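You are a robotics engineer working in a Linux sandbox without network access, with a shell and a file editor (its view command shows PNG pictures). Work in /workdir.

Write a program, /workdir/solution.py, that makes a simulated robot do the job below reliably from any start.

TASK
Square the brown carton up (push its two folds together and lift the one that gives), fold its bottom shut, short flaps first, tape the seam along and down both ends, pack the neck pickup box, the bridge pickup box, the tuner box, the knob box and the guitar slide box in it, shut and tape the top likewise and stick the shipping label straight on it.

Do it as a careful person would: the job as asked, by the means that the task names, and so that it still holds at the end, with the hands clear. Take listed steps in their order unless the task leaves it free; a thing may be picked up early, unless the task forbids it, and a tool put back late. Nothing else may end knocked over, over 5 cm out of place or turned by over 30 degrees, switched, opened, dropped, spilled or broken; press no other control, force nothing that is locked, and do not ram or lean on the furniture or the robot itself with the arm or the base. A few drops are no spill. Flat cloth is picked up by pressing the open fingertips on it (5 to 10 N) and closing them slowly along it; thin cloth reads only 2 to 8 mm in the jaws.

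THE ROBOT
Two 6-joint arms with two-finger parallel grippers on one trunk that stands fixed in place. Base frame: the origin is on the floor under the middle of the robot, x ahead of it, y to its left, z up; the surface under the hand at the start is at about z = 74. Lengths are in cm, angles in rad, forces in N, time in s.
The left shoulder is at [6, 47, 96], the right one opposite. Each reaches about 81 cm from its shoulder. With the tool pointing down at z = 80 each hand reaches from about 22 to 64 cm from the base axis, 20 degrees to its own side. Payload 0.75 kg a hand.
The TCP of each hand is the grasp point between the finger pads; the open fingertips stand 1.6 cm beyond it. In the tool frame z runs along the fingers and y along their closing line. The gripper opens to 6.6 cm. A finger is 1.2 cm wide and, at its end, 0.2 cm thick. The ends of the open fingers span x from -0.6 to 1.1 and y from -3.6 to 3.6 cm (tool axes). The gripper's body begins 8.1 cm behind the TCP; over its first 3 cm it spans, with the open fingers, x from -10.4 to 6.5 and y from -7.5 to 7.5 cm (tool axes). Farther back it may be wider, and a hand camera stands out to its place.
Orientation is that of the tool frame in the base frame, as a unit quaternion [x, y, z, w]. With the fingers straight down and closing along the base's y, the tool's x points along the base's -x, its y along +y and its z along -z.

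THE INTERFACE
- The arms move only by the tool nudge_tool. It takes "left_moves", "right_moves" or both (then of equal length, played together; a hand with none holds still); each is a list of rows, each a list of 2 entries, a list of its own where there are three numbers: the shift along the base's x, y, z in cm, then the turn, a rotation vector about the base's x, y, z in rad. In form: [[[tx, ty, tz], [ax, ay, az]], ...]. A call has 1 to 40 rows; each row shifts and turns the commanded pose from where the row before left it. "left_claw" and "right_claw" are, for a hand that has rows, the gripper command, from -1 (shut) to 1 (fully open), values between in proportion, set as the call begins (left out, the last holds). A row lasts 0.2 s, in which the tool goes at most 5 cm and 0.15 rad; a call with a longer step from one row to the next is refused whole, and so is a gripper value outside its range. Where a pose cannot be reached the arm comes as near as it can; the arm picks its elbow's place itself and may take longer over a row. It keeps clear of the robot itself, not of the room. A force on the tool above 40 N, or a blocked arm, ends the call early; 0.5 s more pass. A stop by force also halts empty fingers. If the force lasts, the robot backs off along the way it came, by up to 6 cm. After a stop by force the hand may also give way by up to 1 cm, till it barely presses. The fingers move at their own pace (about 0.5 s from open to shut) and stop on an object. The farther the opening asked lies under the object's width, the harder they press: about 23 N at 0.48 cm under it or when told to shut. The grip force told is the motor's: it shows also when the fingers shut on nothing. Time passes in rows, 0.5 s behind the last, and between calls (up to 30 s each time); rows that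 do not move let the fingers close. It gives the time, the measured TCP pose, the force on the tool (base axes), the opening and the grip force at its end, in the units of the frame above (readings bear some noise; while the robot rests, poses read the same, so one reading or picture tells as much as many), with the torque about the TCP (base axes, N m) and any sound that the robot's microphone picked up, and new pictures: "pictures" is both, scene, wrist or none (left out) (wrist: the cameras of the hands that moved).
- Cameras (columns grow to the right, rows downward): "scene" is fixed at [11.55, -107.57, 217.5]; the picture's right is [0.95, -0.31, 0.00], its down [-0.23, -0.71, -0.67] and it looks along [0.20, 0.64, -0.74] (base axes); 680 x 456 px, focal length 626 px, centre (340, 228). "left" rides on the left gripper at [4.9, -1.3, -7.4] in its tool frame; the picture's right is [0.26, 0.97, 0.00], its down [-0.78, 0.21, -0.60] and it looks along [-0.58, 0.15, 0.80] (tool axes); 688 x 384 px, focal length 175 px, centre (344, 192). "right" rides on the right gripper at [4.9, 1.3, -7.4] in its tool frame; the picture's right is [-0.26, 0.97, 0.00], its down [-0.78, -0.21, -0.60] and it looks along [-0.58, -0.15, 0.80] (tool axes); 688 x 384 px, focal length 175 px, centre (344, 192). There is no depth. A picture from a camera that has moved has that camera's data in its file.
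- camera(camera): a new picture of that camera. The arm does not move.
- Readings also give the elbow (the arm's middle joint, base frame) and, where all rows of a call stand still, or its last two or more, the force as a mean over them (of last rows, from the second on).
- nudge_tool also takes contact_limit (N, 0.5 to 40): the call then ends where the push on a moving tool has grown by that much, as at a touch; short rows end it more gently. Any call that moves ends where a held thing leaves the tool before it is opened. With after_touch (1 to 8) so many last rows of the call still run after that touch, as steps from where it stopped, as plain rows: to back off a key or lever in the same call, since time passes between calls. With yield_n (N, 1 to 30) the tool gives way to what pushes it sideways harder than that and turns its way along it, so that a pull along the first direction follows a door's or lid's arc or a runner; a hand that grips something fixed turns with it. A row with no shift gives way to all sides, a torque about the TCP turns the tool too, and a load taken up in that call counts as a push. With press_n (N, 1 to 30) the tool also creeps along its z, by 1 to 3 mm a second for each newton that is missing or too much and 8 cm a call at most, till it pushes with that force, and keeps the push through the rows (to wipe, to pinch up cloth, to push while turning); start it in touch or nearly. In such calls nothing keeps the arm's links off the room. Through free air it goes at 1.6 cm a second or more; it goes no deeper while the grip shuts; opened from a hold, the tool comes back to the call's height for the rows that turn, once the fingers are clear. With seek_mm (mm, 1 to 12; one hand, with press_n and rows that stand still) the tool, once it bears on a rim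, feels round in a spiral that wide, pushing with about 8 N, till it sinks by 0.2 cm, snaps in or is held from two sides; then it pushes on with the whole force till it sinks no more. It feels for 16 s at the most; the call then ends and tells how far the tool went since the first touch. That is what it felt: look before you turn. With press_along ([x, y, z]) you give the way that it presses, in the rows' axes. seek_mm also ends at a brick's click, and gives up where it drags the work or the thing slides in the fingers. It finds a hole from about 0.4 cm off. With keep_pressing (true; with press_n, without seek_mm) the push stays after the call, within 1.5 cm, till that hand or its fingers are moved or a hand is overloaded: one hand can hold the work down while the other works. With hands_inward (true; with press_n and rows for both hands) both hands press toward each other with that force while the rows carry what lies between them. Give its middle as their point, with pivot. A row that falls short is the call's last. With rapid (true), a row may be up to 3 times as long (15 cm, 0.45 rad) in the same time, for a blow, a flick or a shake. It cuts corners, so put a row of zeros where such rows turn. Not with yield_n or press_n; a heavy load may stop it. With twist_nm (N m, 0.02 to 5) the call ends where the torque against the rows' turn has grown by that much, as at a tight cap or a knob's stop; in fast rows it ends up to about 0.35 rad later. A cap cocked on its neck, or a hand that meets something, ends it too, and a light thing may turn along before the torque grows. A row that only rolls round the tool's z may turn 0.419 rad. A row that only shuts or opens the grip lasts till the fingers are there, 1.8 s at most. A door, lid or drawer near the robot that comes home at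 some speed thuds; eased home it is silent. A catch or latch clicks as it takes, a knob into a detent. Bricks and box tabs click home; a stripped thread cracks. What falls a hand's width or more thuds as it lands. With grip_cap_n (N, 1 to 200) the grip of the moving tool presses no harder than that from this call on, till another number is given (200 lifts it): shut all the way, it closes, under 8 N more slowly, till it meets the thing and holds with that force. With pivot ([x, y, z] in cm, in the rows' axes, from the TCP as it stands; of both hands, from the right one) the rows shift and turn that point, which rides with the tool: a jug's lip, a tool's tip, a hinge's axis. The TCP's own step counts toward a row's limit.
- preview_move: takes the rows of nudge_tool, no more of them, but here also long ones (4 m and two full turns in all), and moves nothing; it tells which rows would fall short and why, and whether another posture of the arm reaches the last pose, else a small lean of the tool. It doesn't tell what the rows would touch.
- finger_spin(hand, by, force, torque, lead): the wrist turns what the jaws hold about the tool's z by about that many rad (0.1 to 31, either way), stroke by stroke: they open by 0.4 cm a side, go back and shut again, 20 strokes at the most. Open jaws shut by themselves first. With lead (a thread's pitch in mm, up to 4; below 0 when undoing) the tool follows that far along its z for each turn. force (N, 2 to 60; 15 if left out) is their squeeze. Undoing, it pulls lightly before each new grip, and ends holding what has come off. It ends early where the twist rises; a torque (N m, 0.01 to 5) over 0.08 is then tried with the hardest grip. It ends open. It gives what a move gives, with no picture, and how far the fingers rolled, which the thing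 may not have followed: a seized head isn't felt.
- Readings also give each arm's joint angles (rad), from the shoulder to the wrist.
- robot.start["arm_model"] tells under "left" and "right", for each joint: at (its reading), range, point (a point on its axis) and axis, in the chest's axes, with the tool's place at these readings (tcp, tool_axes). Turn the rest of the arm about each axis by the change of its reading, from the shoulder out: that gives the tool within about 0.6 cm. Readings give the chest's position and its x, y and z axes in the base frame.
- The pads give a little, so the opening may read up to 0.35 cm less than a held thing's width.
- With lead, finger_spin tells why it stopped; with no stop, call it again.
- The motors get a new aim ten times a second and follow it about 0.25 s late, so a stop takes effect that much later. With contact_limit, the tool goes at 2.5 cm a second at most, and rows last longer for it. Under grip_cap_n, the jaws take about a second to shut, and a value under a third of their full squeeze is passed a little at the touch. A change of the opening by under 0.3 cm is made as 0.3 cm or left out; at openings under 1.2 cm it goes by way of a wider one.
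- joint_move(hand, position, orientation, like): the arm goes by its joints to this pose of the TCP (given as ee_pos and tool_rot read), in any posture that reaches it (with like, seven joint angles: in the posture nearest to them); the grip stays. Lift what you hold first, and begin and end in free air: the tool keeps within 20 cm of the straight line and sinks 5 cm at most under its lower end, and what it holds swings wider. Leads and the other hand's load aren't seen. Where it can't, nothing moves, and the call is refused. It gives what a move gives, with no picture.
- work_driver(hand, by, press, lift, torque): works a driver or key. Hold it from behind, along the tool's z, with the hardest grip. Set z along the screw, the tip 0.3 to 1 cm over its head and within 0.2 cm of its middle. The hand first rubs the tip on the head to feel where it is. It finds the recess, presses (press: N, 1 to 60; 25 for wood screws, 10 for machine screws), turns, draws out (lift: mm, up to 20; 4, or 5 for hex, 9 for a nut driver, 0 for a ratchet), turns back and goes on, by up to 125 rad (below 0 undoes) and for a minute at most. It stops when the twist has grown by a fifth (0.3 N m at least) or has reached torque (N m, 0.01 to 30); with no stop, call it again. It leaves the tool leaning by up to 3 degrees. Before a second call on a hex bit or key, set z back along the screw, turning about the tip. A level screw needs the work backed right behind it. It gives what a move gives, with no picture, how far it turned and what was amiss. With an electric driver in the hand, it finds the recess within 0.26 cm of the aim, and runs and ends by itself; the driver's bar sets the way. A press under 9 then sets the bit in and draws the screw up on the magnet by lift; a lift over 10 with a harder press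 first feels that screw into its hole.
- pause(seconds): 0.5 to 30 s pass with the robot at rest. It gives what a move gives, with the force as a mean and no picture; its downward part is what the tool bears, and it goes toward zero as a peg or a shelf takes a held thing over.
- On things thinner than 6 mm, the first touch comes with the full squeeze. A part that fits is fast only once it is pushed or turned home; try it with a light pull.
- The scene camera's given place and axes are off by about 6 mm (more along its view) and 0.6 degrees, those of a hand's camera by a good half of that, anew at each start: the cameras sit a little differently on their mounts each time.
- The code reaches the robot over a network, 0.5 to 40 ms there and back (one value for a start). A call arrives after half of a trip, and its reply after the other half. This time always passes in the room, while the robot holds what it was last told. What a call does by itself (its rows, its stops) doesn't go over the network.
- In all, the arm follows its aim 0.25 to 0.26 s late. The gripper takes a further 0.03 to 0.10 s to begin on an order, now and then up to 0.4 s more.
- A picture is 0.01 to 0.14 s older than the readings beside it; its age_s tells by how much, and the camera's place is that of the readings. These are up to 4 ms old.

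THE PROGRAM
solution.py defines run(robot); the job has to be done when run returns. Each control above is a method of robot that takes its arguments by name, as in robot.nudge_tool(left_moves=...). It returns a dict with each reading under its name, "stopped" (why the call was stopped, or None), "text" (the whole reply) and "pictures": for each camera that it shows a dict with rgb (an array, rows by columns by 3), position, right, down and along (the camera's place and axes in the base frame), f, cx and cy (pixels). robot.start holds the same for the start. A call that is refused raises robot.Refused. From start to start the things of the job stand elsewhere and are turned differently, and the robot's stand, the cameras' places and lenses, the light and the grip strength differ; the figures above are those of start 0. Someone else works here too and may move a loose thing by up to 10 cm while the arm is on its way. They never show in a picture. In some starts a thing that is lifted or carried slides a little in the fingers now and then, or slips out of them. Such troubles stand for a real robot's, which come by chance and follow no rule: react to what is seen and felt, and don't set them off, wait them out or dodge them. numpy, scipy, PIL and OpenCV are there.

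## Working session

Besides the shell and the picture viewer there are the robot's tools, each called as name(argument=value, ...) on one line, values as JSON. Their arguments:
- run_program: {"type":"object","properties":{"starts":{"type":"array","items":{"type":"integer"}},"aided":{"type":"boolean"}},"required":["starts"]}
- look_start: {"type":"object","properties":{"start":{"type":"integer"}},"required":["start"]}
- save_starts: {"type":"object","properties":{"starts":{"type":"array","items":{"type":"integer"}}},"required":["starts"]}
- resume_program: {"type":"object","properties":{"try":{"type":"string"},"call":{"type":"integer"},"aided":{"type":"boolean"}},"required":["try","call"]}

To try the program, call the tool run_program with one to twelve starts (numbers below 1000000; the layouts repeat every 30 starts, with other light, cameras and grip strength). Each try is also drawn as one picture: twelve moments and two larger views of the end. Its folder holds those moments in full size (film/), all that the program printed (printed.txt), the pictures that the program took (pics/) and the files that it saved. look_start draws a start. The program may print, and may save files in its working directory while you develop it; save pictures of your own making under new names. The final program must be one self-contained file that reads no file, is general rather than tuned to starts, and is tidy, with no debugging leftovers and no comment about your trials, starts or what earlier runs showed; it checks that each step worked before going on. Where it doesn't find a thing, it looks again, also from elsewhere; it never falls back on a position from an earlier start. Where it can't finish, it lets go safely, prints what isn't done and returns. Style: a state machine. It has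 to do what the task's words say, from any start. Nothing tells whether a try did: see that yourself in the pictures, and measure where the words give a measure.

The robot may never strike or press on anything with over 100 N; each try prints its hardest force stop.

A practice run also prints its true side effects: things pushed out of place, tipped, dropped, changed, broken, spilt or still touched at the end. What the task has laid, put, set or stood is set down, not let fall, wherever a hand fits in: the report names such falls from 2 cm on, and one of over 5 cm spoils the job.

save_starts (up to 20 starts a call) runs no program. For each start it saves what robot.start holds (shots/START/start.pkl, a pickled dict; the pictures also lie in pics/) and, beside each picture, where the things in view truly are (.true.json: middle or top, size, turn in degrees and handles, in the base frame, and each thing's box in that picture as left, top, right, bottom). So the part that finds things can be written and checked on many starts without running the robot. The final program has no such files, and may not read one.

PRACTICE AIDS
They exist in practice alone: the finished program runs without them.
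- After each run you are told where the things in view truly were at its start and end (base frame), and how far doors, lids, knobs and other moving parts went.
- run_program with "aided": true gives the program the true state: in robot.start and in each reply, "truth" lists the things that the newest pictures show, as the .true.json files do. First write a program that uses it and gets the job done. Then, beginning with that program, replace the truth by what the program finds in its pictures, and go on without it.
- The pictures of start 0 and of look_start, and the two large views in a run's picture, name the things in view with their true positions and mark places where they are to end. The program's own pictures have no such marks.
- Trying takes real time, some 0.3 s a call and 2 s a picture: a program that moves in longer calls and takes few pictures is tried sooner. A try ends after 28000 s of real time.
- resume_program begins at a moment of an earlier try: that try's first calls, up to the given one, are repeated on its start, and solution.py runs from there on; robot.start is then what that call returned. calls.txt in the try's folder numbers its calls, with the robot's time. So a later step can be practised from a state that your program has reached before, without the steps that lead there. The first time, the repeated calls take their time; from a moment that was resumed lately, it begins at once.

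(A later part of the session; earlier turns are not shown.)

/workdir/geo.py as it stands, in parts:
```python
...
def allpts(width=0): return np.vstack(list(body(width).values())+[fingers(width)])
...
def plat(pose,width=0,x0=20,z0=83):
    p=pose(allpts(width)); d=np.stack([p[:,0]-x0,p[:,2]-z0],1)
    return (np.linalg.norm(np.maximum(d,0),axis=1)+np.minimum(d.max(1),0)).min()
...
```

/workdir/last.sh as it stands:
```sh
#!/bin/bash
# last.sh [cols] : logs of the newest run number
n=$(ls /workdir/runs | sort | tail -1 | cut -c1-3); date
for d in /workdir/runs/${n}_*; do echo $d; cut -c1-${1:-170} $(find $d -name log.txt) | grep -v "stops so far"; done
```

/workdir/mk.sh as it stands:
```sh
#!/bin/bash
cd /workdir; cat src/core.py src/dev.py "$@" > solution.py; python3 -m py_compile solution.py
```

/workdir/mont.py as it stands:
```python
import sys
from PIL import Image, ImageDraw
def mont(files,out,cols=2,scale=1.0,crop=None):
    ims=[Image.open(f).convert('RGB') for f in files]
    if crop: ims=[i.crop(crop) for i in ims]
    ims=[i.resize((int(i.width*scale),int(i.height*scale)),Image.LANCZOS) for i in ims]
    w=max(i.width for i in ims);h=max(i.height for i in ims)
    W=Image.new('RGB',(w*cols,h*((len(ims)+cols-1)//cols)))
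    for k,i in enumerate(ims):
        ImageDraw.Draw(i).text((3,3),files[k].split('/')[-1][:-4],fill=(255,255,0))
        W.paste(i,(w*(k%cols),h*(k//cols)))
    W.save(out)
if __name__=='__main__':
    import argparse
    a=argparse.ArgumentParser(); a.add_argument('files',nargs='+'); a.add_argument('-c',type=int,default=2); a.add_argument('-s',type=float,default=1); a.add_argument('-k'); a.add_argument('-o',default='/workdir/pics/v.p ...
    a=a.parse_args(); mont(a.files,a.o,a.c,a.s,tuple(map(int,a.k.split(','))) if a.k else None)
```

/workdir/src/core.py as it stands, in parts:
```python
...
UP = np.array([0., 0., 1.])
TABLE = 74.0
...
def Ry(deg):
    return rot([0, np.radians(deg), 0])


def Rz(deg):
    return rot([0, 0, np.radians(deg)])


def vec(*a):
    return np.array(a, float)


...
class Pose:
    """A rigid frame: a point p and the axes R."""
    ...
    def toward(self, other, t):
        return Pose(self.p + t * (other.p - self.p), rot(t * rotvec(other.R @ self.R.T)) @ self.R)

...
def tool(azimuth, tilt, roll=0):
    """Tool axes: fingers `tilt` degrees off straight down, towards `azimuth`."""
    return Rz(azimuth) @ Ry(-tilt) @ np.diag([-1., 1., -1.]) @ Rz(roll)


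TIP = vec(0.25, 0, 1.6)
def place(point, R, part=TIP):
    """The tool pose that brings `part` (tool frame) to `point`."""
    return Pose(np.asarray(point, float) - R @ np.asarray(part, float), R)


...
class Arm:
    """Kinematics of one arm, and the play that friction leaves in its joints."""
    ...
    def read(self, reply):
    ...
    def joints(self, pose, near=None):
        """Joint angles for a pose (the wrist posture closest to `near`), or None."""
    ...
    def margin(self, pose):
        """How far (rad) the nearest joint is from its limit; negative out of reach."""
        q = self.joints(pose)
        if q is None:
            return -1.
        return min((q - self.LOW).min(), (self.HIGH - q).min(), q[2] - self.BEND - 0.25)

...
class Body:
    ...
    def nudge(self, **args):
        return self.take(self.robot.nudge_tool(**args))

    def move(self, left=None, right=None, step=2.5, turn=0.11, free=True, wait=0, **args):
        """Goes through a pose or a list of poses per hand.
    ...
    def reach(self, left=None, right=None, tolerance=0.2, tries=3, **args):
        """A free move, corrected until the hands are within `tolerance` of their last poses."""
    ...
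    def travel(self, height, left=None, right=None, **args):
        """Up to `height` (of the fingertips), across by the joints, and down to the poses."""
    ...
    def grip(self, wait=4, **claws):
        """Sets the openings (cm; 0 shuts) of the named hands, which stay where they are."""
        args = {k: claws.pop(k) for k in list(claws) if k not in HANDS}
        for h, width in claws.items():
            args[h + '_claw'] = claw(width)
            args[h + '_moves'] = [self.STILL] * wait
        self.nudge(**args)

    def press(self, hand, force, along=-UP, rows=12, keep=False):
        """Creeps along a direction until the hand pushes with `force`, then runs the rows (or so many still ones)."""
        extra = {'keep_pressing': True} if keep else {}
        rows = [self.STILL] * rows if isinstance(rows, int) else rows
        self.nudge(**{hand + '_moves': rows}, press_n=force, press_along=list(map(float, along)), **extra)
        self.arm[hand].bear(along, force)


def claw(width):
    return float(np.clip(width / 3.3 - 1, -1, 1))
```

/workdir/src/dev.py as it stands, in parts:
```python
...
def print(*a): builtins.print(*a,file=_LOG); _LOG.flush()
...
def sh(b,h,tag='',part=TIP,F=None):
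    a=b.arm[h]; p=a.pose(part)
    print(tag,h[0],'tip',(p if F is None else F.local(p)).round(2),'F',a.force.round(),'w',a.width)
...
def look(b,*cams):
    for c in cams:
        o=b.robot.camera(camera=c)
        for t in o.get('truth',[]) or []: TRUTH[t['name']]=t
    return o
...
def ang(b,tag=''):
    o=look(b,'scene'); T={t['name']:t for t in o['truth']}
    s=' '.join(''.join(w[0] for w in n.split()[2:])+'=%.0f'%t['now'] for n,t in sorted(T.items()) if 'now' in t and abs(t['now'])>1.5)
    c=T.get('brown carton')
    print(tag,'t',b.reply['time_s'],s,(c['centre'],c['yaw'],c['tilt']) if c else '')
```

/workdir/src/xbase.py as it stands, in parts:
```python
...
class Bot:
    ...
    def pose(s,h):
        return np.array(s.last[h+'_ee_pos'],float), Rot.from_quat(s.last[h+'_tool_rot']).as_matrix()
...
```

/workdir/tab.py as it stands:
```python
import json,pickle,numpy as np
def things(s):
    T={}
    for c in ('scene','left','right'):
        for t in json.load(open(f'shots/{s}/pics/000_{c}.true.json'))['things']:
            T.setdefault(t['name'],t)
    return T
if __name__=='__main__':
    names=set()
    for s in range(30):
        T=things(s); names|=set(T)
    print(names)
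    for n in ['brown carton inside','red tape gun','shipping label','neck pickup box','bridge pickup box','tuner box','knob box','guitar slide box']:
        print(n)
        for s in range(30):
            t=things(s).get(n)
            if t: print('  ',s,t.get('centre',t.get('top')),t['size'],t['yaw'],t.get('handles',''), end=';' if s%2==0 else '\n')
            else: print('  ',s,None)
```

View /workdir/pics/v.png

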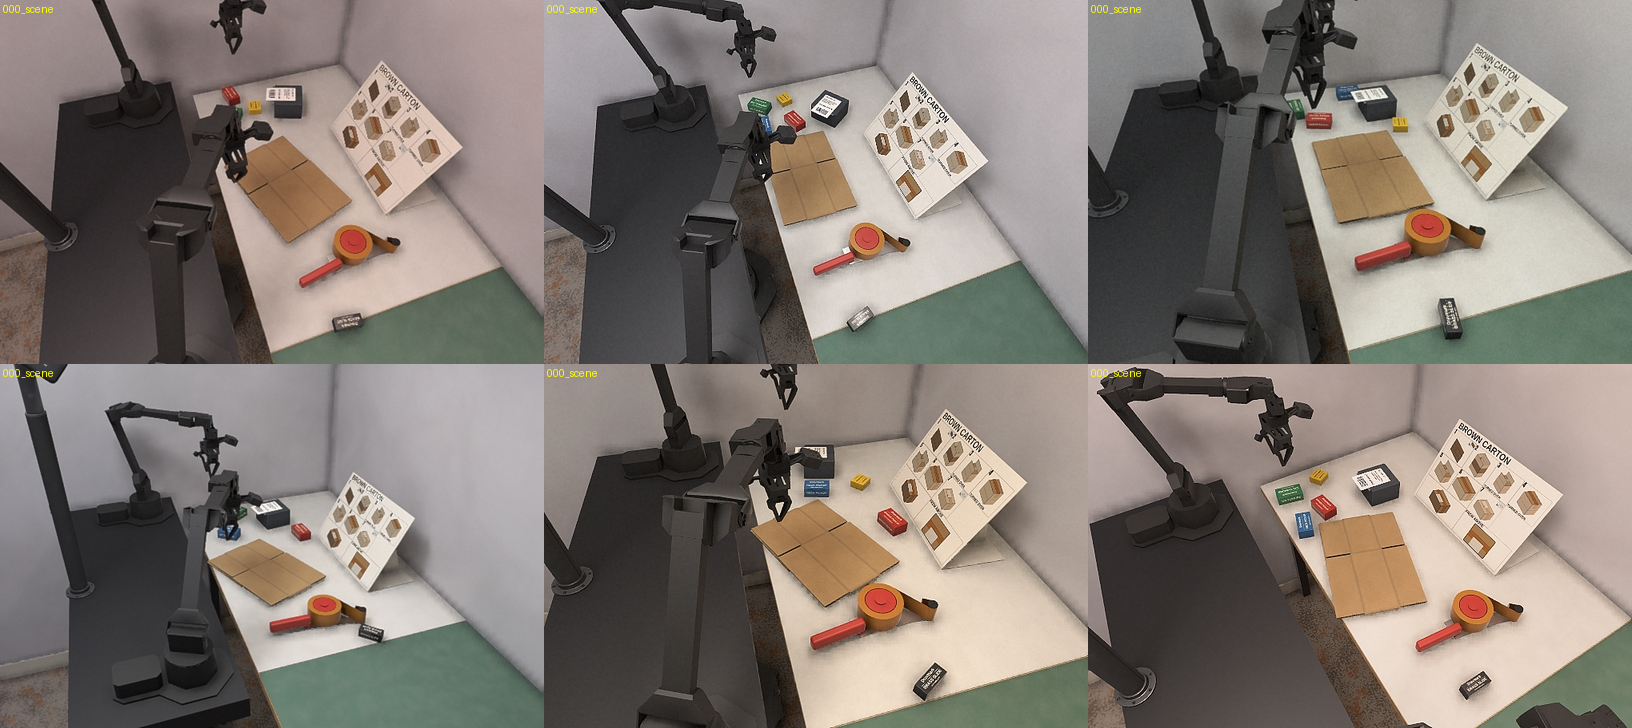

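```bash
cd /workdir; python3 - <<'E'
from tab import *
T=things(7)
for s in (9,10,11,17,29):
  for n,t in things(s).items():
    if abs(things(s)['brown carton inside']['top'][0]-44.3)<.1: T.setdefault(n,t)
for n,t in T.items():
    if 'carton' in n or 'gun' in n or 'label' in n: print({k:v for k,v in t.items() if k not in('box',)})
E
```

```text
{'name': 'brown carton inside', 'top': [44.3, 14.0, 82.3], 'size': [20.8, 14.8], 'yaw': -90.0}
{'name': 'shipping label', 'centre': [59.3, 38.0, 81.5], 'size': [7.6, 11.4, 0.0], 'yaw': -90.0, 'tilt': 0, 'foot_top_z': [81.4, 81.6]}
{'name': 'brown carton back bottom flap', 'centre': [39.7, -2.0, 75.1], 'handles': [[36.4, -5.6, 75.1]], 'moves': 'turns', 'axis': [0.0, -1.0, 0.0], 'pivot': [43.7, -2.0, 75.1], 'now': 0.0, 'shut_open': [90.0, 0.0]}
{'name': 'brown carton right bottom flap', 'centre': [40.1, -5.0, 74.5], 'handles': [[36.8, -2.4, 74.4]], 'moves': 'turns', 'axis': [0.0, 1.0, -0.03], 'pivot': [44.1, -5.0, 74.5], 'now': -0.0, 'shut_open': [90.0, 0.0]}
{'name': 'brown carton front bottom flap', 'centre': [39.7, 14.0, 74.2], 'handles': [[36.4, 17.6, 74.2]], 'moves': 'turns', 'axis': [0.0, 1.0, 0.0], 'pivot': [43.7, 14.0, 74.2], 'now': 0.0, 'shut_open': [90.0, 0.0]}
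{'name': 'brown carton left bottom flap', 'centre': [40.1, 17.0, 74.8], 'handles': [[36.8, 14.4, 74.9]], 'moves': 'turns', 'axis': [0.0, -1.0, 0.03], 'pivot': [44.1, 17.0, 74.8], 'now': 0.0, 'shut_open': [90.0, 0.0]}
{'name': 'brown carton back wall', 'centre': [48.8, -2.0, 75.1], 'moves': 'turns', 'axis': [-1.0, 0.0, 0.0], 'pivot': [48.8, -13.0, 74.9], 'now': 178.0, 'shut_open': [90.0, 0.0]}
{'name': 'brown carton right wall', 'centre': [48.8, -5.0, 74.5], 'moves': 'turns', 'axis': [-1.0, 0.0, 0.0], 'pivot': [48.8, 3.0, 74.3], 'now': 2.0, 'shut_open': [90.0, 0.0]}
{'name': 'brown carton left wall', 'centre': [48.8, 17.0, 74.8], 'moves': 'turns', 'axis': [-1.0, 0.0, 0.0], 'pivot': [48.8, 9.0, 74.9], 'now': 2.0, 'shut_open': [90.0, 0.0]}
{'name': 'brown carton back top flap', 'centre': [57.9, -2.0, 75.1], 'handles': [[61.2, -2.0, 75.1]], 'moves': 'turns', 'axis': [0.0, 1.0, 0.0], 'pivot': [53.9, -2.0, 75.1], 'now': 0.0, 'shut_open': [90.0, 0.0]}
{'name': 'brown carton right top flap', 'centre': [57.5, -5.0, 74.5], 'handles': [[60.8, -5.0, 74.5]], 'moves': 'turns', 'axis': [0.0, -1.0, 0.03], 'pivot': [53.5, -5.0, 74.5], 'now': -0.0, 'shut_open': [90.0, 0.0]}
{'name': 'brown carton front top flap', 'centre': [57.9, 14.0, 74.2], 'handles': [[61.2, 14.0, 74.2]], 'moves': 'turns', 'axis': [0.0, -1.0, 0.0], 'pivot': [53.9, 14.0, 74.2], 'now': 0.0, 'shut_open': [90.0, 0.0]}
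{'name': 'brown carton left top flap', 'centre': [57.5, 17.0, 74.8], 'handles': [[60.8, 17.0, 74.8]], 'moves': 'turns', 'axis': [0.0, 1.0, -0.03], 'pivot': [53.5, 17.0, 74.8], 'now': 0.0, 'shut_open': [90.0, 0.0]}
```

```bash
cd /workdir; cat > src/square.py <<'E'


# ---------------------------------------------------------------- the job

LONG, WIDE, DEEP, FLAP = 22.0, 16.0, 10.1, 8.0
LOWER = vec(0.25, -3.3, 1.6)
REST = {'left': place((36, 36, 102), tool(-25, 10, 0)), 'right': place((36, -32, 102), tool(25, 10, 0))}
GRIP = place((-4.6, -1.76, -.9), tool(0, 35, 0), (0, 0, 0))
PARK = Pose((52, -58, 76.9))
BENCH = Pose((49, 2, TABLE), Rz(-90))


class Squaring:
    def floor(self, hand, part=TIP):
        """Touches what lies under a fingertip; gives the height at which it is felt."""
        self.press(hand, 5)
        return self.arm[hand].pose(part)[2] - TABLE

    def take_gun(self):
        hold = self.see_gun() @ GRIP
        self.travel(90, right=hold + UP * 5, right_claw=claw(5.4))
        self.reach(right=hold, step=1)
        self.grip(right=0, wait=6); sh(self,'right','gun')
        self.move(right=hold + UP * 10)

    def lay_gun(self, spot):
        hold = spot @ GRIP
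        self.travel(84, right=hold + UP * 1.5)
        self.press('right', 5); sh(self,'right','lay')
        self.grip(right=5.4)
        self.move(right=hold + UP * 10)

    def carry_flat(self):
        middle = Pose((8, 0, 0))
        now, want = self.see_flat() @ middle, BENCH @ middle
        left = lambda u, w: place((u, 0, w), tool(25, 8, 0))
        right = lambda u, w: place((u, 0, w), tool(155, 18, 100))
        self.travel(86, left=now @ left(-20.6, 1.5), right=now @ right(21, 1.5), left_claw=-1, right_claw=-1)
        wl, wr = self.floor('left') + .1, self.floor('right') + .3; print('floors', wl, wr)
        self.move(left=now @ left(-20.6, wl), right=now @ right(21, wr))
        left, right = left(-18.3, wl), right(17.6, wr)
        self.move(left=now @ left, right=now @ right, step=.6, free=False); sh(self,'left',F=now); sh(self,'right',F=now)
        half = Pose((now.p[0], (now.p[1] + want.p[1]) / 2, TABLE), now.R)
        path = [half] + [half.toward(want, t) for t in (.25, .5, .75, 1)]
        self.move(left=[p @ left for p in path], right=[p @ right for p in path], step=.9, free=False); sh(self,'left',F=want); sh(self,'right',F=want)
        self.move(left=want @ (left + (-2.5, 0, 1)), right=want @ (right + (3, 0, 1)))
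        P = self.see_flat(); print('carry', want.p - now.p, now.yaw, 'left over', P(middle.p) - want.p, P.yaw)

    def open_tube(self):
        P = self.see_flat()
        U, V, Y = P.R[:, 0], P.R[:, 1], P.yaw + 90
        pin, lift = tool(Y, 46, 90), tool(Y + 70, 20, 105)
        self.travel(84, left=place(P(1, -3, 2.5), pin), right=place(P(28.5, -3, 1.5), lift, LOWER), left_claw=-1, right_claw=1)
        low, floor = self.floor('left') - 1.1, self.floor('right', LOWER); print('floors', low, floor)
        self.move(left=[place(P(1, -3, low + 3), pin), place(P(1, -14.6, low + 3), pin)], right=place(P(28.5, -3, floor + .3), lift, LOWER))
        self.reach(left=place(P(1, -14.6, low + .7), pin), tolerance=.15)
        self.move(left=place(P(1, -12, low + .7), pin), step=.5)
        self.press('left', 12, keep=True, rows=8); sh(self,'left','pin',F=P)
        P = self.see_flat()

        def arc(a):
            t = min(1, a / 45)
            R = tool(Y + 70 - a * .15, 20 + min(30, a), 105)
            return place(P(vec(11, -3, floor) + Ry(-a) @ vec(15.5 - 2 * t, 0, -.15 * t)), R, LOWER)
        self.move(right=arc(0) + UP * .2 - U * .3, step=.5, free=False)
        self.move(right=[arc(a) for a in (5, 10, 15, 20, 30, 45)], step=.7, free=False); ang(self,'45')
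        top, angle = 138, 45
        for _ in range(4):
            self.move(right=[arc(a) for a in np.linspace(angle, top, 12)], step=1., free=False); ang(self,top)
            self.move(right=[arc(a) for a in np.linspace(top, 68, 12)], step=.7, free=False); ang(self,'rest')
            angle = self.see_tube()[1]
            if angle > 87.5:
                break
            top, angle = top + 90 - angle, 68
        self.move(right=self.right.goal + U * 4, left=[self.left.goal + UP - V, place(P(1, -16.5, 7), pin)]); ang(self,'free')
E
cat > src/truth.py <<'E'
def things(b,*cams):
    T={}
    for c in cams or ('scene',):
        T.update({t['name']:t for t in look(b,c)['truth']})
    return T
def wall(b):
    """true frame of the front wall: u, v (toward the top), w (into the carton)"""
    for cam in ('scene','left','right'):
        T=things(b,cam)
        g=lambda n:T.get('brown carton '+n)
        if 'brown carton' in T and T['brown carton']['tilt']<5:
            c=T['brown carton']; return Pose(vec(c['centre'][0],c['centre'][1],74),Rz(c['yaw'])),T
        if g('inside'):
            i=g('inside'); R=Rz(i['yaw'])
            return Pose(vec(i['top'][0],i['top'][1],74)+R@vec(0,4.5,0),R),T
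PARTS={'front bottom flap':((0,-5.05,-7.85),(-1,0,0)),'front top flap':((0,5.05,-7.85),(1,0,0)),'back bottom flap':((0,-5.05,7.85),(1,0,0)),'back top flap':((0,5.05,7.85),(-1,0,0)),
 'right bottom flap':((10.85,-4.7,0),(0,0,-1)),'right top flap':((10.85,4.7,0),(0,0,1)),'left bottom flap':((-10.85,-4.7,0),(0,0,1)),'left top flap':((-10.85,4.7,0),(0,0,-1)),
 'right wall':((10.85,0,0),(0,-1,0)),'left wall':((-10.85,0,0),(0,-1,0)),'back wall':((0,0,7.85),(0,-1,0))}
def boxpose(T):
    A=[];B=[];a=[];bb=[]
    for n,(p,ax) in PARTS.items():
        t=T.get('brown carton '+n)
        if t: A.append(p);B.append(t['centre' if 'wall' in n else 'pivot']);a.append(ax);bb.append(t['axis'])
    A,B,a,bb=(np.array(x,float) for x in (A,B,a,bb))
    R=Rotation.align_vectors(np.vstack([B-B.mean(0),bb*8]),np.vstack([A-A.mean(0),a*8]))[0].as_matrix()
    return Pose(B.mean(0)-R@A.mean(0),R)
class Truth:
    def see_flat(b): return wall(b)[0]
    def see_tube(b):
        P,T=wall(b)
        for n in ('right wall','left wall'):
            if 'brown carton '+n in T: return P,T['brown carton '+n]['now']
        return P,180-T['brown carton back wall']['now']
    def see_gun(b):
        for cam in ('scene','right','left'):
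            t=things(b,cam).get('red tape gun')
            if t: return Pose(t['centre'],Rz(t['yaw']))
        return b.peek_gun()
    def peek_gun(b):
        b.travel(95,right=place((42,-30,95),tool(0,25,0)))
        t=things(b,'right','scene')['red tape gun']; return Pose(t['centre'],Rz(t['yaw']))
    def see_box(b):
        T=things(b,'scene'); 
        if sum('brown carton '+n in T for n in PARTS)<3: T.update(things(b,'left','right'))
        K=boxpose(T)
        print('BOX t',b.reply['time_s'],K.p,'u',K.R[:,0],'v',K.R[:,1],' '.join(''.join(w[0] for w in n.split()[2:])+'=%.0f'%t['now'] for n,t in sorted(T.items()) if 'now' in t and abs(t['now'])>1.5))
        return K
E
cat > src/r1.py <<'E'
class Job(Truth,Squaring,Body): pass
def run(robot):
    b=Job(robot)
    try:
        b.take_gun(); b.lay_gun(PARK)
        b.carry_flat(); b.open_tube(); b.see_box()
    except (Failed,AssertionError) as e: print('FAILED',repr(e)); ang(b)
E
./mk.sh src/square.py src/truth.py src/r1.py; for s in 0 6 22; do python3 mock.py $s 2>&1 | tail -6; done
```

```text
mock: fast joint right ['lay_gun:365', 'travel:274'] [ 46.81 -60.34  80.02] [-0.41  0.36  2.2   1.44  0.21 -1.78]
mock ok 32 calls 74 s
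    now, want = self.see_flat() @ middle, BENCH @ middle
                ~~~~~~~~~~~~~^^
  File "/workdir/solution.py", line 440, in see_flat
    def see_flat(b): return wall(b)[0]
                            ~~~~~~~^^^
TypeError: 'NoneType' object is not subscriptable
mock: fast joint right ['lay_gun:365', 'travel:274'] [ 46.69 -60.04  79.68] [-0.4   0.37  2.21  1.51  0.2  -1.86]
mock: limit right ['open_tube:403', 'move:242'] [39.88 -3.37 83.4 ] [ 0.93  0.52  1.84 -1.48  0.05  3.37]
mock: fast joint right ['open_tube:403', 'move:242'] [39.88 -3.37 83.4 ] [ 0.93  0.52  1.84 -1.48  0.05  3.37]
mock ok 30 calls 63 s
```

```bash
cd /workdir; sed -i 's/^PARK = .*/PARK = Pose((52, -64, 76.9), Rz(-50))/' src/square.py; ./mk.sh src/square.py src/truth.py src/r1.py; for s in 0 22; do python3 mock.py $s 2>&1 | tail -6; done
```

```text
mock ok 32 calls 74 s
mock: limit right ['open_tube:403', 'move:242'] [39.88 -3.37 83.4 ] [ 0.93  0.52  1.84 -1.48  0.05  3.37]
mock: fast joint right ['open_tube:403', 'move:242'] [39.88 -3.37 83.4 ] [ 0.93  0.52  1.84 -1.48  0.05  3.37]
mock ok 30 calls 63 s
```

run_program(starts=[7], aided=true)

```text
start 7: the program ran to its end; ended at 83 s after 46 calls; force stops 0; side effects: ship carton back is still touched; picture: runs/037_start7/film.png
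truly, at the start (base frame, cm): neck pickup box middle [34.3, 33.8, 75.8], turned -113.0 degrees; brown carton inside top [44.3, 14.0, 82.3], turned -90.0 degrees; bridge pickup box middle [49.5, 39.4, 75.8], turned 130.0 degrees; tuner box middle [37.9, 51.3, 75.7], turned 65.0 degrees; knob box middle [52.6, 52.6, 75.3], turned -135.0 degrees; guitar slide box middle [56.0, -43.1, 75.5], turned 74.0 degrees; shipping label middle [59.3, 38.0, 81.5], turned -90.0 degrees; brown carton back bottom flap middle [39.7, -2.0, 75.1], turned to 0.0 degrees (shut 90.0, open 0.0); brown carton right bottom flap middle [40.1, -5.0, 74.5], turned to -0.0 degrees (shut 90.0, open 0.0); brown carton front bottom flap middle [39.7, 14.0, 74.2], turned to 0.0 degrees (shut 90.0, open 0.0); brown carton left bottom flap middle [40.1, 17.0, 74.8], turned to 0.0 degrees (shut 90.0, open 0.0); brown carton back wall middle [48.8, -2.0, 75.1], turned to 178.0 degrees (shut 90.0, open 0.0); brown carton right wall middle [48.8, -5.0, 74.5], turned to 2.0 degrees (shut 90.0, open 0.0); brown carton left wall middle [48.8, 17.0, 74.8], turned to 2.0 degrees (shut 90.0, open 0.0); brown carton back top flap middle [57.9, -2.0, 75.1], turned to 0.0 degrees (shut 90.0, open 0.0); brown carton right top flap middle [57.5, -5.0, 74.5], turned to -0.0 degrees (shut 90.0, open 0.0)
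truly, at the end (base frame, cm): neck pickup box middle [34.3, 33.8, 75.8], turned -113.0 degrees; brown carton inside top [51.6, 20.6, 82.7], turned -101.0 degrees; bridge pickup box middle [49.5, 39.4, 75.8], turned 130.0 degrees; tuner box middle [37.9, 51.3, 75.7], turned 65.0 degrees; knob box middle [52.6, 52.6, 75.3], turned -135.0 degrees; guitar slide box middle [56.0, -43.1, 75.5], turned 74.0 degrees; shipping label middle [59.3, 38.0, 81.5], turned -90.0 degrees; brown carton back wall middle [52.9, 4.3, 74.9], turned to 178.0 degrees (shut 90.0, open 0.0); brown carton right wall middle [52.3, 1.3, 74.2], turned to 2.0 degrees (shut 90.0, open 0.0); brown carton right bottom flap middle [43.7, 3.1, 74.2], turned to 0.1 degrees (shut 90.0, open 0.0); brown carton back bottom flap middle [43.9, 6.1, 74.9], turned to 0.3 degrees (shut 90.0, open 0.0); brown carton back top flap middle [61.8, 2.4, 74.9], turned to 0.4 degrees (shut 90.0, open 0.0); brown carton right top flap middle [60.8, -0.4, 74.2], turned to -0.0 degrees (shut 90.0, open 0.0); brown carton front bottom flap middle [47.1, 21.8, 74.5], turned to 0.0 degrees (shut 90.0, open 0.0); brown carton left wall middle [56.6, 22.9, 75.3], turned to 2.0 degrees (shut 90.0, open 0.0); brown carton front top flap middle [65.0, 18.1, 74.6], turned to 0.1 degrees (shut 90.0, open 0.0)
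truly, parts that move: brown carton back bottom flap turns from 90 (shut) to 0 (open) degrees: 0 at the start, 0 to 0.4 on the way, 0.3 at the end; brown carton right bottom flap turns from 90 (shut) to 0 (open) degrees: -0 at the start, -0.1 to 0.1 on the way, 0.1 at the end; brown carton front bottom flap turns from 90 (shut) to 0 (open) degrees: 0 at the start, -0.1 to 0 on the way, 0 at the end; brown carton left bottom flap turns from 90 (shut) to 0 (open) degrees: 0 at the start, 0 to 0.4 on the way, 0.3 at the end; brown carton back wall turns from 90 (shut) to 0 (open) degrees: 178 at the start, 175.3 to 178 on the way, 178 at the end; brown carton right wall turns from 90 (shut) to 0 (open) degrees: 2 at the start, 2 to 4.7 on the way, 2 at the end; brown carton left wall turns from 90 (shut) to 0 (open) degrees: 2 at the start, 2 to 4.7 on the way, 2 at the end; brown carton back top flap turns from 90 (shut) to 0 (open) degrees: 0 at the start, 0 to 0.4 on the way, 0.4 at the end
```

```bash
cd /workdir; ./last.sh
```

```text
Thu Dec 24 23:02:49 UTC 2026
/workdir/runs/037_start7
gun r tip [ 47.53 -26.27  74.68] F [ 0.  2. 12.] w 2.22
lay r tip [ 48.   -61.84  74.87] F [-6.  2.  4.] w 2.17
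floors 0.19078139789642137 0.4759467785797142
 l tip [-19.36   0.49   0.38] F [-11.  11.   7.] w 0.0
 r tip [19.05  0.73  0.58] F [-13. -14.   8.] w 0.0
 l tip [-19.95   1.41   0.32] F [-10.  13.   4.] w 0.0
 r tip [18.57  0.38  0.61] F [ 9.  0. -6.] w 0.0
carry [  0.2 -12.    0. ] -89.99999999999999 left over [0.36 0.62 0.  ] -91.0
floors 0.05889386149622444 0.17171587600427074
pin l tip [  1.29 -11.67   0.25] F [-7. 11. 14.] w 0.0
45 t 63.1 bw=175 lw=5 rw=5 
138 t 68.3 bw=175 lw=5 rw=5 
rest t 75.7 bw=178 lw=2 rw=2 
  TXT ['right hand out of reach, approached as far as the arm can: row 36 (row 36: joint 6 at its end (1 is at the shoulder); short by 0.9 cm and 0.017 rad)']
FAILED Failed('a pose is out of reach')
 t 83.5 bw=178 lw=2 rw=2 
```

```bash
cd /workdir; cat runs/037_start7/calls.txt | tr '\n' ';' | sed 's/nudge_tool/n/g; s/camera/c/g'; ls runs/037_start7/pics | grep png | tr '\n' ' '; ls runs/037_start7/film
```

```text
1 0.0 s c;2 0.1 s c;3 0.1 s c;4 3.4 s n;5 3.4 s c;6 3.4 s c;7 6.1 s n;8 7.9 s n;9 8.6 s n;10 9.3 s n;11 10.1 s n;12 12.2 s n;13 13.6 s n;14 17.2 s n;15 20.1 s n;16 21.6 s n;17 23.1 s n;18 23.1 s c;19 27.5 s n;20 30.4 s n;21 33.3 s n;22 34.0 s n;23 35.7 s n;24 39.2 s n;25 40.2 s n;26 40.2 s c;27 40.2 s c;28 44.2 s n;29 47.1 s n;30 50.1 s n;31 51.8 s n;32 52.5 s n;33 53.2 s n;34 54.9 s n;35 57.0 s n;36 57.1 s c;37 58.8 s n;38 63.1 s n;39 63.1 s c;40 68.3 s n;41 68.3 s c;42 75.7 s n;43 75.7 s c;44 75.7 s c;45 83.5 s n;46 83.5 s c;000_left.png 000_right.png 000_scene.png 001_scene.png 002_right.png 003_left.png 005_right.png 006_scene.png 021_scene.png 031_scene.png 032_scene.png 043_scene.png 047_scene.png 050_scene.png 053_scene.png 054_scene.png 057_scene.png 00_0s.png
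01_3s.png
02_17s.png
03_23s.png
04_36s.png
05_40s.png
06_57s.png
07_63s.png
08_68s.png
09_76s.png
10_83s.png
11_83s.png
```

```bash
cd /workdir; python3 mont.py runs/037_start7/pics/0{32,43,47,50}_scene.png -c 2 -s 2 -k 150,90,450,290
```

```text
(no output)
```

View /workdir/pics/v.png

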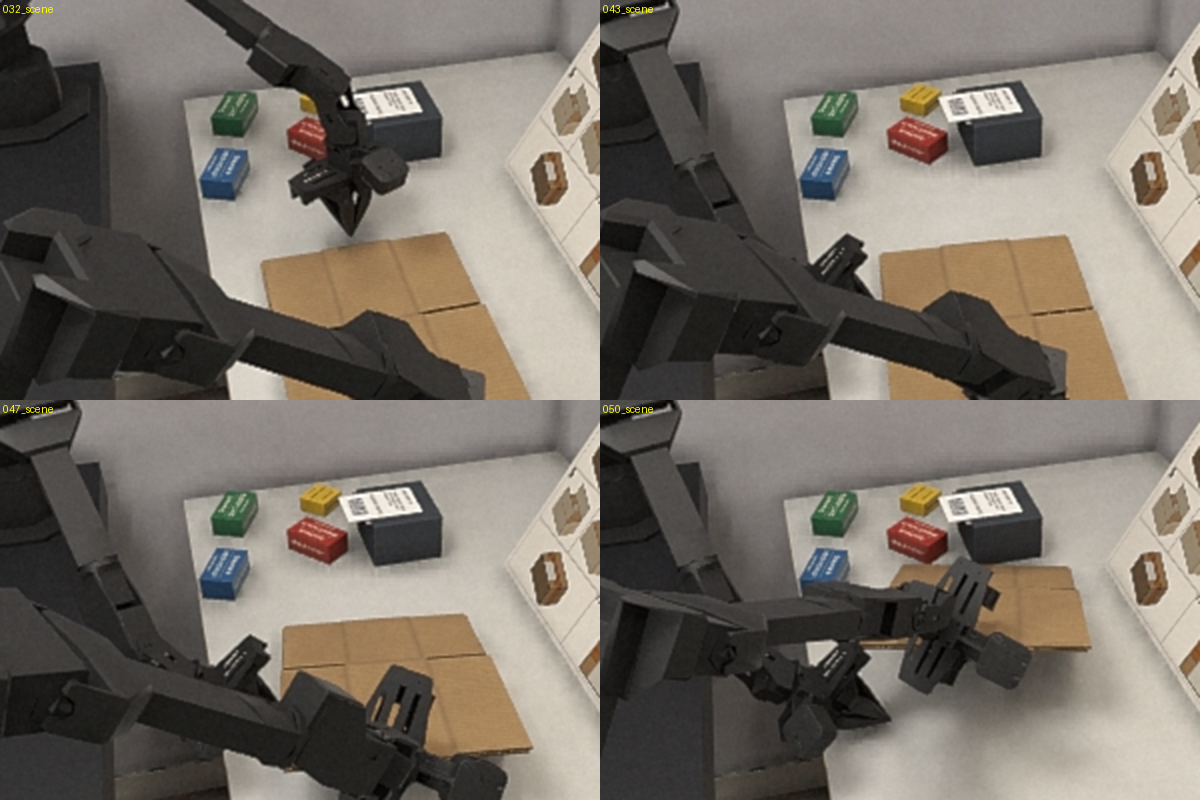

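```bash
cd /workdir; python3 - <<'E'
s=open('src/square.py').read()
a=s.index("        pin, lift = tool(Y, 46, 90)"); b=s.index("        P = self.see_flat()\n\n        def arc")
s=s[:a]+"""        lift = tool(Y + 70, 20, 105)
        pin = lambda v, w: place(P(2.3, v, w), tool(Y, 54, 90))
        self.travel(84, left=pin(-9, 2.8), right=place(P(28.5, -3, 1.5), lift, LOWER), left_claw=-1, right_claw=1)
        low, floor = self.floor('left') - 1.15, self.floor('right', LOWER); print('floors', low, floor)
        self.move(left=[pin(-9, low + 3), pin(-14.2, low + 3)], right=place(P(28.5, -3, floor + .3), lift, LOWER))
        self.reach(left=pin(-14.2, low + .9), tolerance=.15); look(self,'left'); sh(self,'left',F=P)
        self.move(left=pin(-12.3, low + .9), step=.5); look(self,'left'); sh(self,'left',F=P)
        self.move(left=[pin(-11.7, low + .3), pin(-11.2, low - .1)], step=.2, free=False); look(self,'left'); sh(self,'left',F=P)
        self.press('left', 12, keep=True, rows=8); sh(self,'left','pin',F=P); look(self,'left')
"""+s[b:]
s=s.replace("ang(self,'45')\n","ang(self,'45'); look(self,'left'); assert self.see_tube()[1]>25\n")
s=s.replace("BENCH = Pose((49,","BENCH = Pose((50.5,")
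open('src/square.py','w').write(s)
E
cat > src/r2.py <<'E'
class Job(Truth,Squaring,Body): pass
def run(robot):
    b=Job(robot)
    try:
        b.open_tube(); b.see_box()
    except (Failed,AssertionError) as e: print('FAILED',repr(e)); ang(b)
E
./mk.sh src/square.py src/truth.py src/r2.py; python3 - <<'E'
exec(open('/workdir/geo.py').read().split("if __name__")[0])
for t in (46,50,54,58,60):
  print(t,[round(plat(place((x,0,74.3),tool(0,t,90)),0,16,83),1) for x in (34,35,36,37,38)], place((36,0,74.3),tool(0,t,90))(allpts(0))[:,2].min(), Arm('left').margin(place((36,0,74.3),tool(0,t,90))))
A=Arm('right'); P=Pose((50.5,2,74),Rz(-90))
for a in (0,20,45,70,90,120,140,155):
    t=min(1,a/45); R=tool(70-a*.15,20+min(30,a),105); T=place(P(vec(11,-3,0)+Ry(-a)@vec(15.5-2*t,0,0)),R,(.25,-3.3,1.6)); print(a,A.joints(T))
E
```

```text
46 [np.float64(3.4), np.float64(3.9), np.float64(4.7), np.float64(5.5), np.float64(6.3)] 74.15613203993226 0.3097331650553562
50 [np.float64(2.0), np.float64(2.6), np.float64(3.3), np.float64(4.2), np.float64(4.6)] 74.1467911113762 0.2900747565971936
54 [np.float64(0.6), np.float64(1.3), np.float64(2.2), np.float64(2.7), np.float64(3.0)] 74.138196601125 0.26689520708231196
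58 [np.float64(-0.5), np.float64(0.5), np.float64(1.3), np.float64(1.3), np.float64(1.3)] 74.13039038076872 0.24039663213470985
60 [np.float64(-0.8), np.float64(0.2), np.float64(0.5), np.float64(0.5), np.float64(0.5)] 74.12679491924311 0.22596904162334008
0 [0.41 0.66 1.68 0.45 0.61 0.68]
20 [0.34 0.5  1.88 1.15 0.55 0.04]
45 [ 0.4   0.42  1.93  1.48  0.52 -0.14]
70 [0.52 0.39 1.85 1.33 0.4  0.18]
90 [0.63 0.43 1.74 1.14 0.3  0.48]
120 [0.77 0.57 1.56 0.63 0.17 1.12]
140 [0.84 0.7  1.44 0.08 0.13 1.74]
155 [ 0.88  0.8   1.36 -0.41  0.12  2.28]
```

```bash
cd /workdir; python3 - <<'E'
s=open('src/square.py').read()
s=s.replace("R = tool(Y + 70 - a * .15, 20 + min(30, a), 105)","R = tool(Y + 70, np.interp(a, (0, 30, 90, 150), (20, 50, 50, 32)), 105)")
open('src/square.py','w').write(s)
exec(open('/workdir/geo.py').read().split("if __name__")[0])
A=Arm('right'); P=Pose((50.5,2,74),Rz(-90))
for a in (0,20,45,70,90,120,140,155):
    t=min(1,a/45); R=tool(70,np.interp(a, (0, 30, 90, 150), (20, 50, 50, 32)),105); T=place(P(vec(11,-3,0)+Ry(-a)@vec(15.5-2*t,0,0)),R,(.25,-3.3,1.6)); print(a,A.joints(T))
E
./mk.sh src/square.py src/truth.py src/r1.py
```

```text
0 [0.41 0.66 1.68 0.45 0.61 0.68]
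20 [0.33 0.52 1.86 1.12 0.59 0.02]
45 [ 0.37  0.45  1.88  1.36  0.63 -0.12]
70 [0.48 0.44 1.77 1.23 0.58 0.13]
90 [0.57 0.48 1.65 1.13 0.54 0.3 ]
120 [0.71 0.67 1.31 0.6  0.6  0.92]
140 [0.78 0.85 1.03 0.38 0.73 1.18]
155 [0.81 0.99 0.84 0.3  0.81 1.27]
```

run_program(starts=[7], aided=true)

```text
start 7: the program ran to its end; ended at 65 s after 48 calls; force stops 0; side effects: ship carton left bottom is still touched; picture: runs/038_start7/film.png
truly, at the start (base frame, cm): neck pickup box middle [34.3, 33.8, 75.8], turned -113.0 degrees; brown carton inside top [44.3, 14.0, 82.3], turned -90.0 degrees; bridge pickup box middle [49.5, 39.4, 75.8], turned 130.0 degrees; tuner box middle [37.9, 51.3, 75.7], turned 65.0 degrees; knob box middle [52.6, 52.6, 75.3], turned -135.0 degrees; guitar slide box middle [56.0, -43.1, 75.5], turned 74.0 degrees; shipping label middle [59.3, 38.0, 81.5], turned -90.0 degrees; brown carton back bottom flap middle [39.7, -2.0, 75.1], turned to 0.0 degrees (shut 90.0, open 0.0); brown carton right bottom flap middle [40.1, -5.0, 74.5], turned to -0.0 degrees (shut 90.0, open 0.0); brown carton front bottom flap middle [39.7, 14.0, 74.2], turned to 0.0 degrees (shut 90.0, open 0.0); brown carton left bottom flap middle [40.1, 17.0, 74.8], turned to 0.0 degrees (shut 90.0, open 0.0); brown carton back wall middle [48.8, -2.0, 75.1], turned to 178.0 degrees (shut 90.0, open 0.0); brown carton right wall middle [48.8, -5.0, 74.5], turned to 2.0 degrees (shut 90.0, open 0.0); brown carton left wall middle [48.8, 17.0, 74.8], turned to 2.0 degrees (shut 90.0, open 0.0); brown carton back top flap middle [57.9, -2.0, 75.1], turned to 0.0 degrees (shut 90.0, open 0.0); brown carton right top flap middle [57.5, -5.0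, 74.5], turned to -0.0 degrees (shut 90.0, open 0.0)
truly, at the end (base frame, cm): neck pickup box middle [34.3, 33.8, 75.8], turned -113.0 degrees; brown carton inside top [47.0, 2.6, 82.3], turned -90.0 degrees; bridge pickup box middle [49.5, 39.4, 75.8], turned 130.0 degrees; tuner box middle [37.9, 51.3, 75.7], turned 65.0 degrees; knob box middle [52.6, 52.6, 75.3], turned -135.0 degrees; guitar slide box middle [56.0, -43.1, 75.5], turned 74.0 degrees; shipping label middle [59.3, 38.0, 81.5], turned -90.0 degrees; brown carton front bottom flap middle [42.3, 2.6, 74.2], turned to -0.1 degrees (shut 90.0, open 0.0); brown carton left bottom flap middle [42.7, 5.6, 74.8], turned to 0.5 degrees (shut 90.0, open 0.0); brown carton back wall middle [51.4, -13.4, 75.1], turned to 178.0 degrees (shut 90.0, open 0.0); brown carton right wall middle [51.4, -16.4, 74.5], turned to 2.0 degrees (shut 90.0, open 0.0); brown carton back bottom flap middle [42.3, -13.4, 75.1], turned to 0.0 degrees (shut 90.0, open 0.0); brown carton left wall middle [51.4, 5.6, 74.8], turned to 2.0 degrees (shut 90.0, open 0.0); brown carton right bottom flap middle [42.7, -16.4, 74.4], turned to -0.0 degrees (shut 90.0, open 0.0); brown carton right top flap middle [60.2, -16.4, 74.5], turned to -0.0 degrees (shut 90.0, open 0.0); brown carton back top flap middle [60.6, -13.4, 75.1], turned to 0.0 degrees (shut 90.0, open 0.0)
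truly, parts that move: brown carton back bottom flap turns from 90 (shut) to 0 (open) degrees: 0 at the start, 0 to 0 on the way, 0 at the end; brown carton right bottom flap turns from 90 (shut) to 0 (open) degrees: -0 at the start, -0 to -0 on the way, -0 at the end; brown carton front bottom flap turns from 90 (shut) to 0 (open) degrees: 0 at the start, -0.1 to 0 on the way, -0.1 at the end; brown carton left bottom flap turns from 90 (shut) to 0 (open) degrees: 0 at the start, 0 to 0.5 on the way, 0.5 at the end; brown carton back wall turns from 90 (shut) to 0 (open) degrees: 178 at the start, 178 to 178 on the way, 178 at the end; brown carton right wall turns from 90 (shut) to 0 (open) degrees: 2 at the start, 2 to 2 on the way, 2 at the end; brown carton left wall turns from 90 (shut) to 0 (open) degrees: 2 at the start, 2 to 2 on the way, 2 at the end; brown carton back top flap turns from 90 (shut) to 0 (open) degrees: 0 at the start, 0 to 0 on the way, 0 at the end
```

```bash
cd /workdir; ./last.sh; d=$(ls -d runs/* | tail -1); python3 mont.py $(ls $d/pics/*left.png | tail -5) -c 3 -s 1.5 -k 180,100,520,330
```

```text
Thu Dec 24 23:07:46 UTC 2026
/workdir/runs/038_start7
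gun r tip [ 47.44 -25.95  74.66] F [-2.  2. 12.] w 2.23
lay r tip [ 48.03 -61.87  74.84] F [-4.  2.  3.] w 2.17
floors 0.2107813978964316 0.4736212187549313
 l tip [-19.42   0.45   0.37] F [-6.  8.  6.] w 0.0
 r tip [19.05  0.75  0.52] F [-12. -14.   8.] w 0.0
 l tip [-20.12   1.48   0.32] F [-11.  14.   6.] w 0.0
 r tip [18.37  0.31  0.51] F [10.  2. -6.] w 0.0
carry [  1.7 -12.    0. ] -89.99999999999999 left over [0.4 0.8 0. ] -89.99999999999999
floors -0.02574742525747231 0.148799494123935
 l tip [  2.28 -14.19   0.8 ] F [ 3. -8. -7.] w 0.0
 l tip [  2.49 -12.41   1.09] F [-4.  9.  6.] w 0.0
 l tip [  3.15 -11.36   1.07] F [-6.  7. 14.] w 0.0
pin l tip [  3.19 -11.32   1.04] F [-7.  7. 16.] w 0.0
45 t 65.2 bw=178 lw=2 rw=2 
FAILED AssertionError()
 t 65.2 bw=178 lw=2 rw=2 
```

View /workdir/pics/v.png

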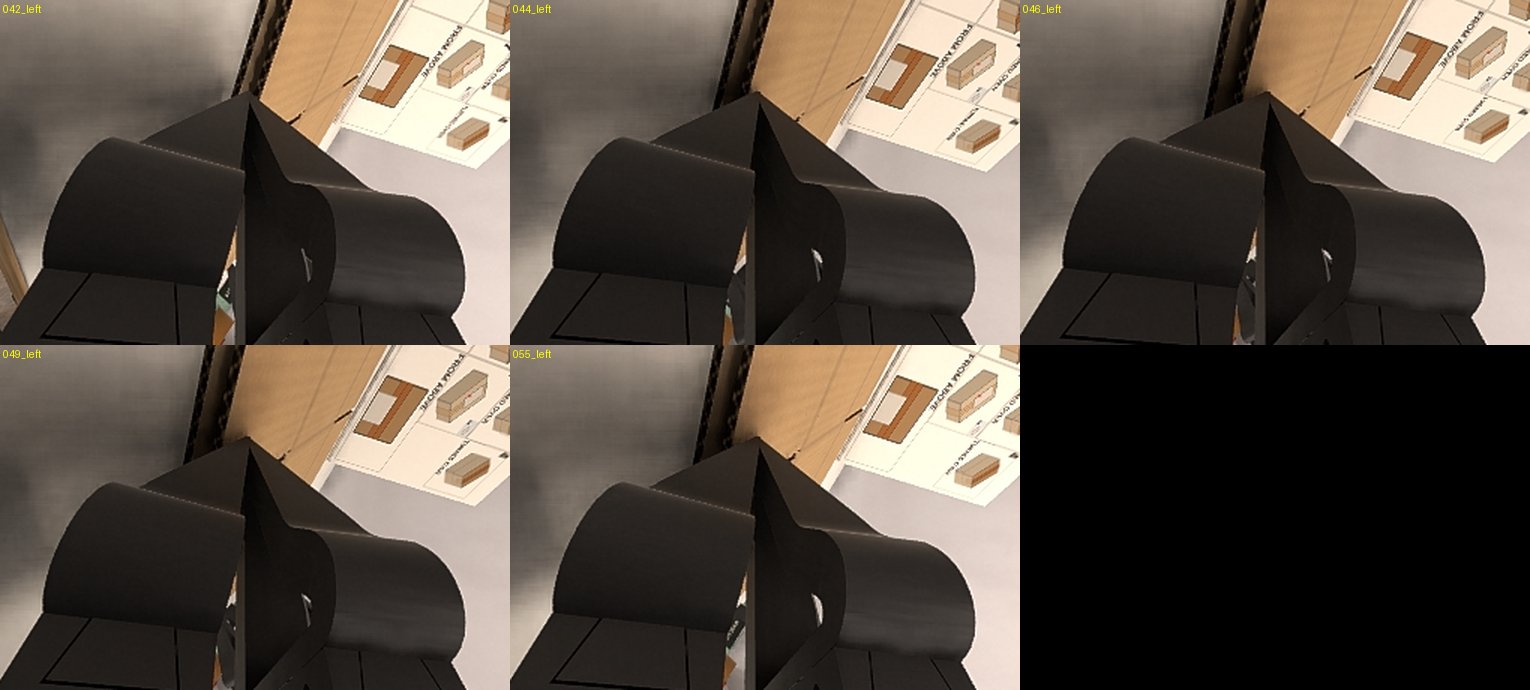

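```bash
cd /workdir; sed -i 's/pin(-14.2, low + .9)/pin(-14.2, low + .5)/; s/pin(-12.3, low + .9)/pin(-12.3, low + .45)/; s/\[pin(-11.7, low + .3), pin(-11.2, low - .1)\]/[pin(-11.7, low + .15), pin(-11.2, low - .2)]/' src/square.py; ./mk.sh src/square.py src/truth.py src/r2.py; sed -n 24,29p runs/038_start7/calls.txt
```

```text
24 39.0 s nudge_tool
25 40.1 s nudge_tool
26 40.1 s camera
27 40.1 s camera
28 44.0 s nudge_tool
29 47.0 s nudge_tool
```

resume_program(try="038_start7", call=26, aided=true)

```text
start 7: the program crashed; ended at 103 s after 35 calls; force stops 0; side effects: none; picture: runs/039_start7/film.png
truly, at the start (base frame, cm): neck pickup box middle [34.3, 33.8, 75.8], turned -113.0 degrees; brown carton inside top [44.3, 14.0, 82.3], turned -90.0 degrees; bridge pickup box middle [49.5, 39.4, 75.8], turned 130.0 degrees; tuner box middle [37.9, 51.3, 75.7], turned 65.0 degrees; knob box middle [52.6, 52.6, 75.3], turned -135.0 degrees; guitar slide box middle [56.0, -43.1, 75.5], turned 74.0 degrees; shipping label middle [59.3, 38.0, 81.5], turned -90.0 degrees; brown carton back bottom flap middle [39.7, -2.0, 75.1], turned to 0.0 degrees (shut 90.0, open 0.0); brown carton right bottom flap middle [40.1, -5.0, 74.5], turned to -0.0 degrees (shut 90.0, open 0.0); brown carton front bottom flap middle [39.7, 14.0, 74.2], turned to 0.0 degrees (shut 90.0, open 0.0); brown carton left bottom flap middle [40.1, 17.0, 74.8], turned to 0.0 degrees (shut 90.0, open 0.0); brown carton back wall middle [48.8, -2.0, 75.1], turned to 178.0 degrees (shut 90.0, open 0.0); brown carton right wall middle [48.8, -5.0, 74.5], turned to 2.0 degrees (shut 90.0, open 0.0); brown carton left wall middle [48.8, 17.0, 74.8], turned to 2.0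 degrees (shut 90.0, open 0.0); brown carton back top flap middle [57.9, -2.0, 75.1], turned to 0.0 degrees (shut 90.0, open 0.0); brown carton right top flap middle [57.5, -5.0, 74.5], turned to -0.0 degrees (shut 90.0, open 0.0)
truly, at the end (base frame, cm): brown carton middle [54.9, 6.2, 74.2], turned -87.0 degrees; neck pickup box middle [34.3, 33.8, 75.8], turned -113.0 degrees; brown carton inside top [50.5, 6.0, 82.3], turned -87.0 degrees; bridge pickup box middle [49.5, 39.4, 75.8], turned 130.0 degrees; tuner box middle [37.9, 51.3, 75.7], turned 65.0 degrees; knob box middle [52.6, 52.6, 75.3], turned -135.0 degrees; guitar slide box middle [56.0, -43.1, 75.5], turned 74.0 degrees; shipping label middle [59.3, 38.0, 81.5], turned -90.0 degrees; brown carton front bottom flap middle [45.8, 5.8, 74.3], turned to 1.3 degrees (shut 90.0, open 0.0); brown carton right bottom flap middle [46.7, -5.3, 82.4], turned to 0.4 degrees (shut 90.0, open 0.0); brown carton right wall middle [55.5, -4.9, 82.4], turned to 90.3 degrees (shut 90.0, open 0.0); brown carton right top flap middle [64.2, -4.5, 82.4], turned to -0.0 degrees (shut 90.0, open 0.0); brown carton back bottom flap middle [45.8, 5.9, 90.5], turned to 0.0 degrees (shut 90.0, open 0.0); brown carton left bottom flap middle [45.7, 17.0, 82.4], turned to 0.4 degrees (shut 90.0, open 0.0); brown carton back wall middle [54.9, 6.3, 90.5], turned to 89.7 degrees (shut 90.0, open 0.0); brown carton left wall middle [54.4, 17.4, 82.4], turned to 90.3 degrees (shut 90.0, open 0.0)
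truly, parts that move: brown carton back bottom flap turns from 90 (shut) to 0 (open) degrees: 0 at the start, 0 to 0 on the way, 0 at the end; brown carton right bottom flap turns from 90 (shut) to 0 (open) degrees: -0 at the start, -0 to 0.9 on the way, 0.4 at the end; brown carton front bottom flap turns from 90 (shut) to 0 (open) degrees: 0 at the start, -0.1 to 1.3 on the way, 1.3 at the end; brown carton left bottom flap turns from 90 (shut) to 0 (open) degrees: 0 at the start, 0 to 0.4 on the way, 0.4 at the end; brown carton back wall turns from 90 (shut) to 0 (open) degrees: 178 at the start, 45 to 178 on the way, 89.7 at the end; brown carton right wall turns from 90 (shut) to 0 (open) degrees: 2 at the start, 2 to 135 on the way, 90.3 at the end; brown carton left wall turns from 90 (shut) to 0 (open) degrees: 2 at the start, 2 to 135 on the way, 90.3 at the end; brown carton back top flap turns from 90 (shut) to 0 (open) degrees: 0 at the start, 0 to 0 on the way, 0 at the end
Traceback (most recent call last):
  File "solution.py", line 466, in run
    b.open_tube(); b.see_box()
    ~~~~~~~~~~~^^
  File "solution.py", line 414, in open_tube
    self.move(right=self.right.goal + U * 4, left=[self.left.goal + UP - V, place(P(1, -16.5, 7), pin)]); ang(self,'free')
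                                                                            ~~~~~^^^^^^^^^^^^^^^^^^^^^
  File "solution.py", line 95, in place
    return Pose(np.asarray(point, float) - R @ np.asarray(part, float), R)
                                           ~~^~~~~~~~~~~~~~~~~~~~~~~~~
ValueError: matmul: Input operand 0 does not have enough dimensions (has 0, gufunc core with signature (n?,k),(k,m?)->(n?,m?) requires 1)
```

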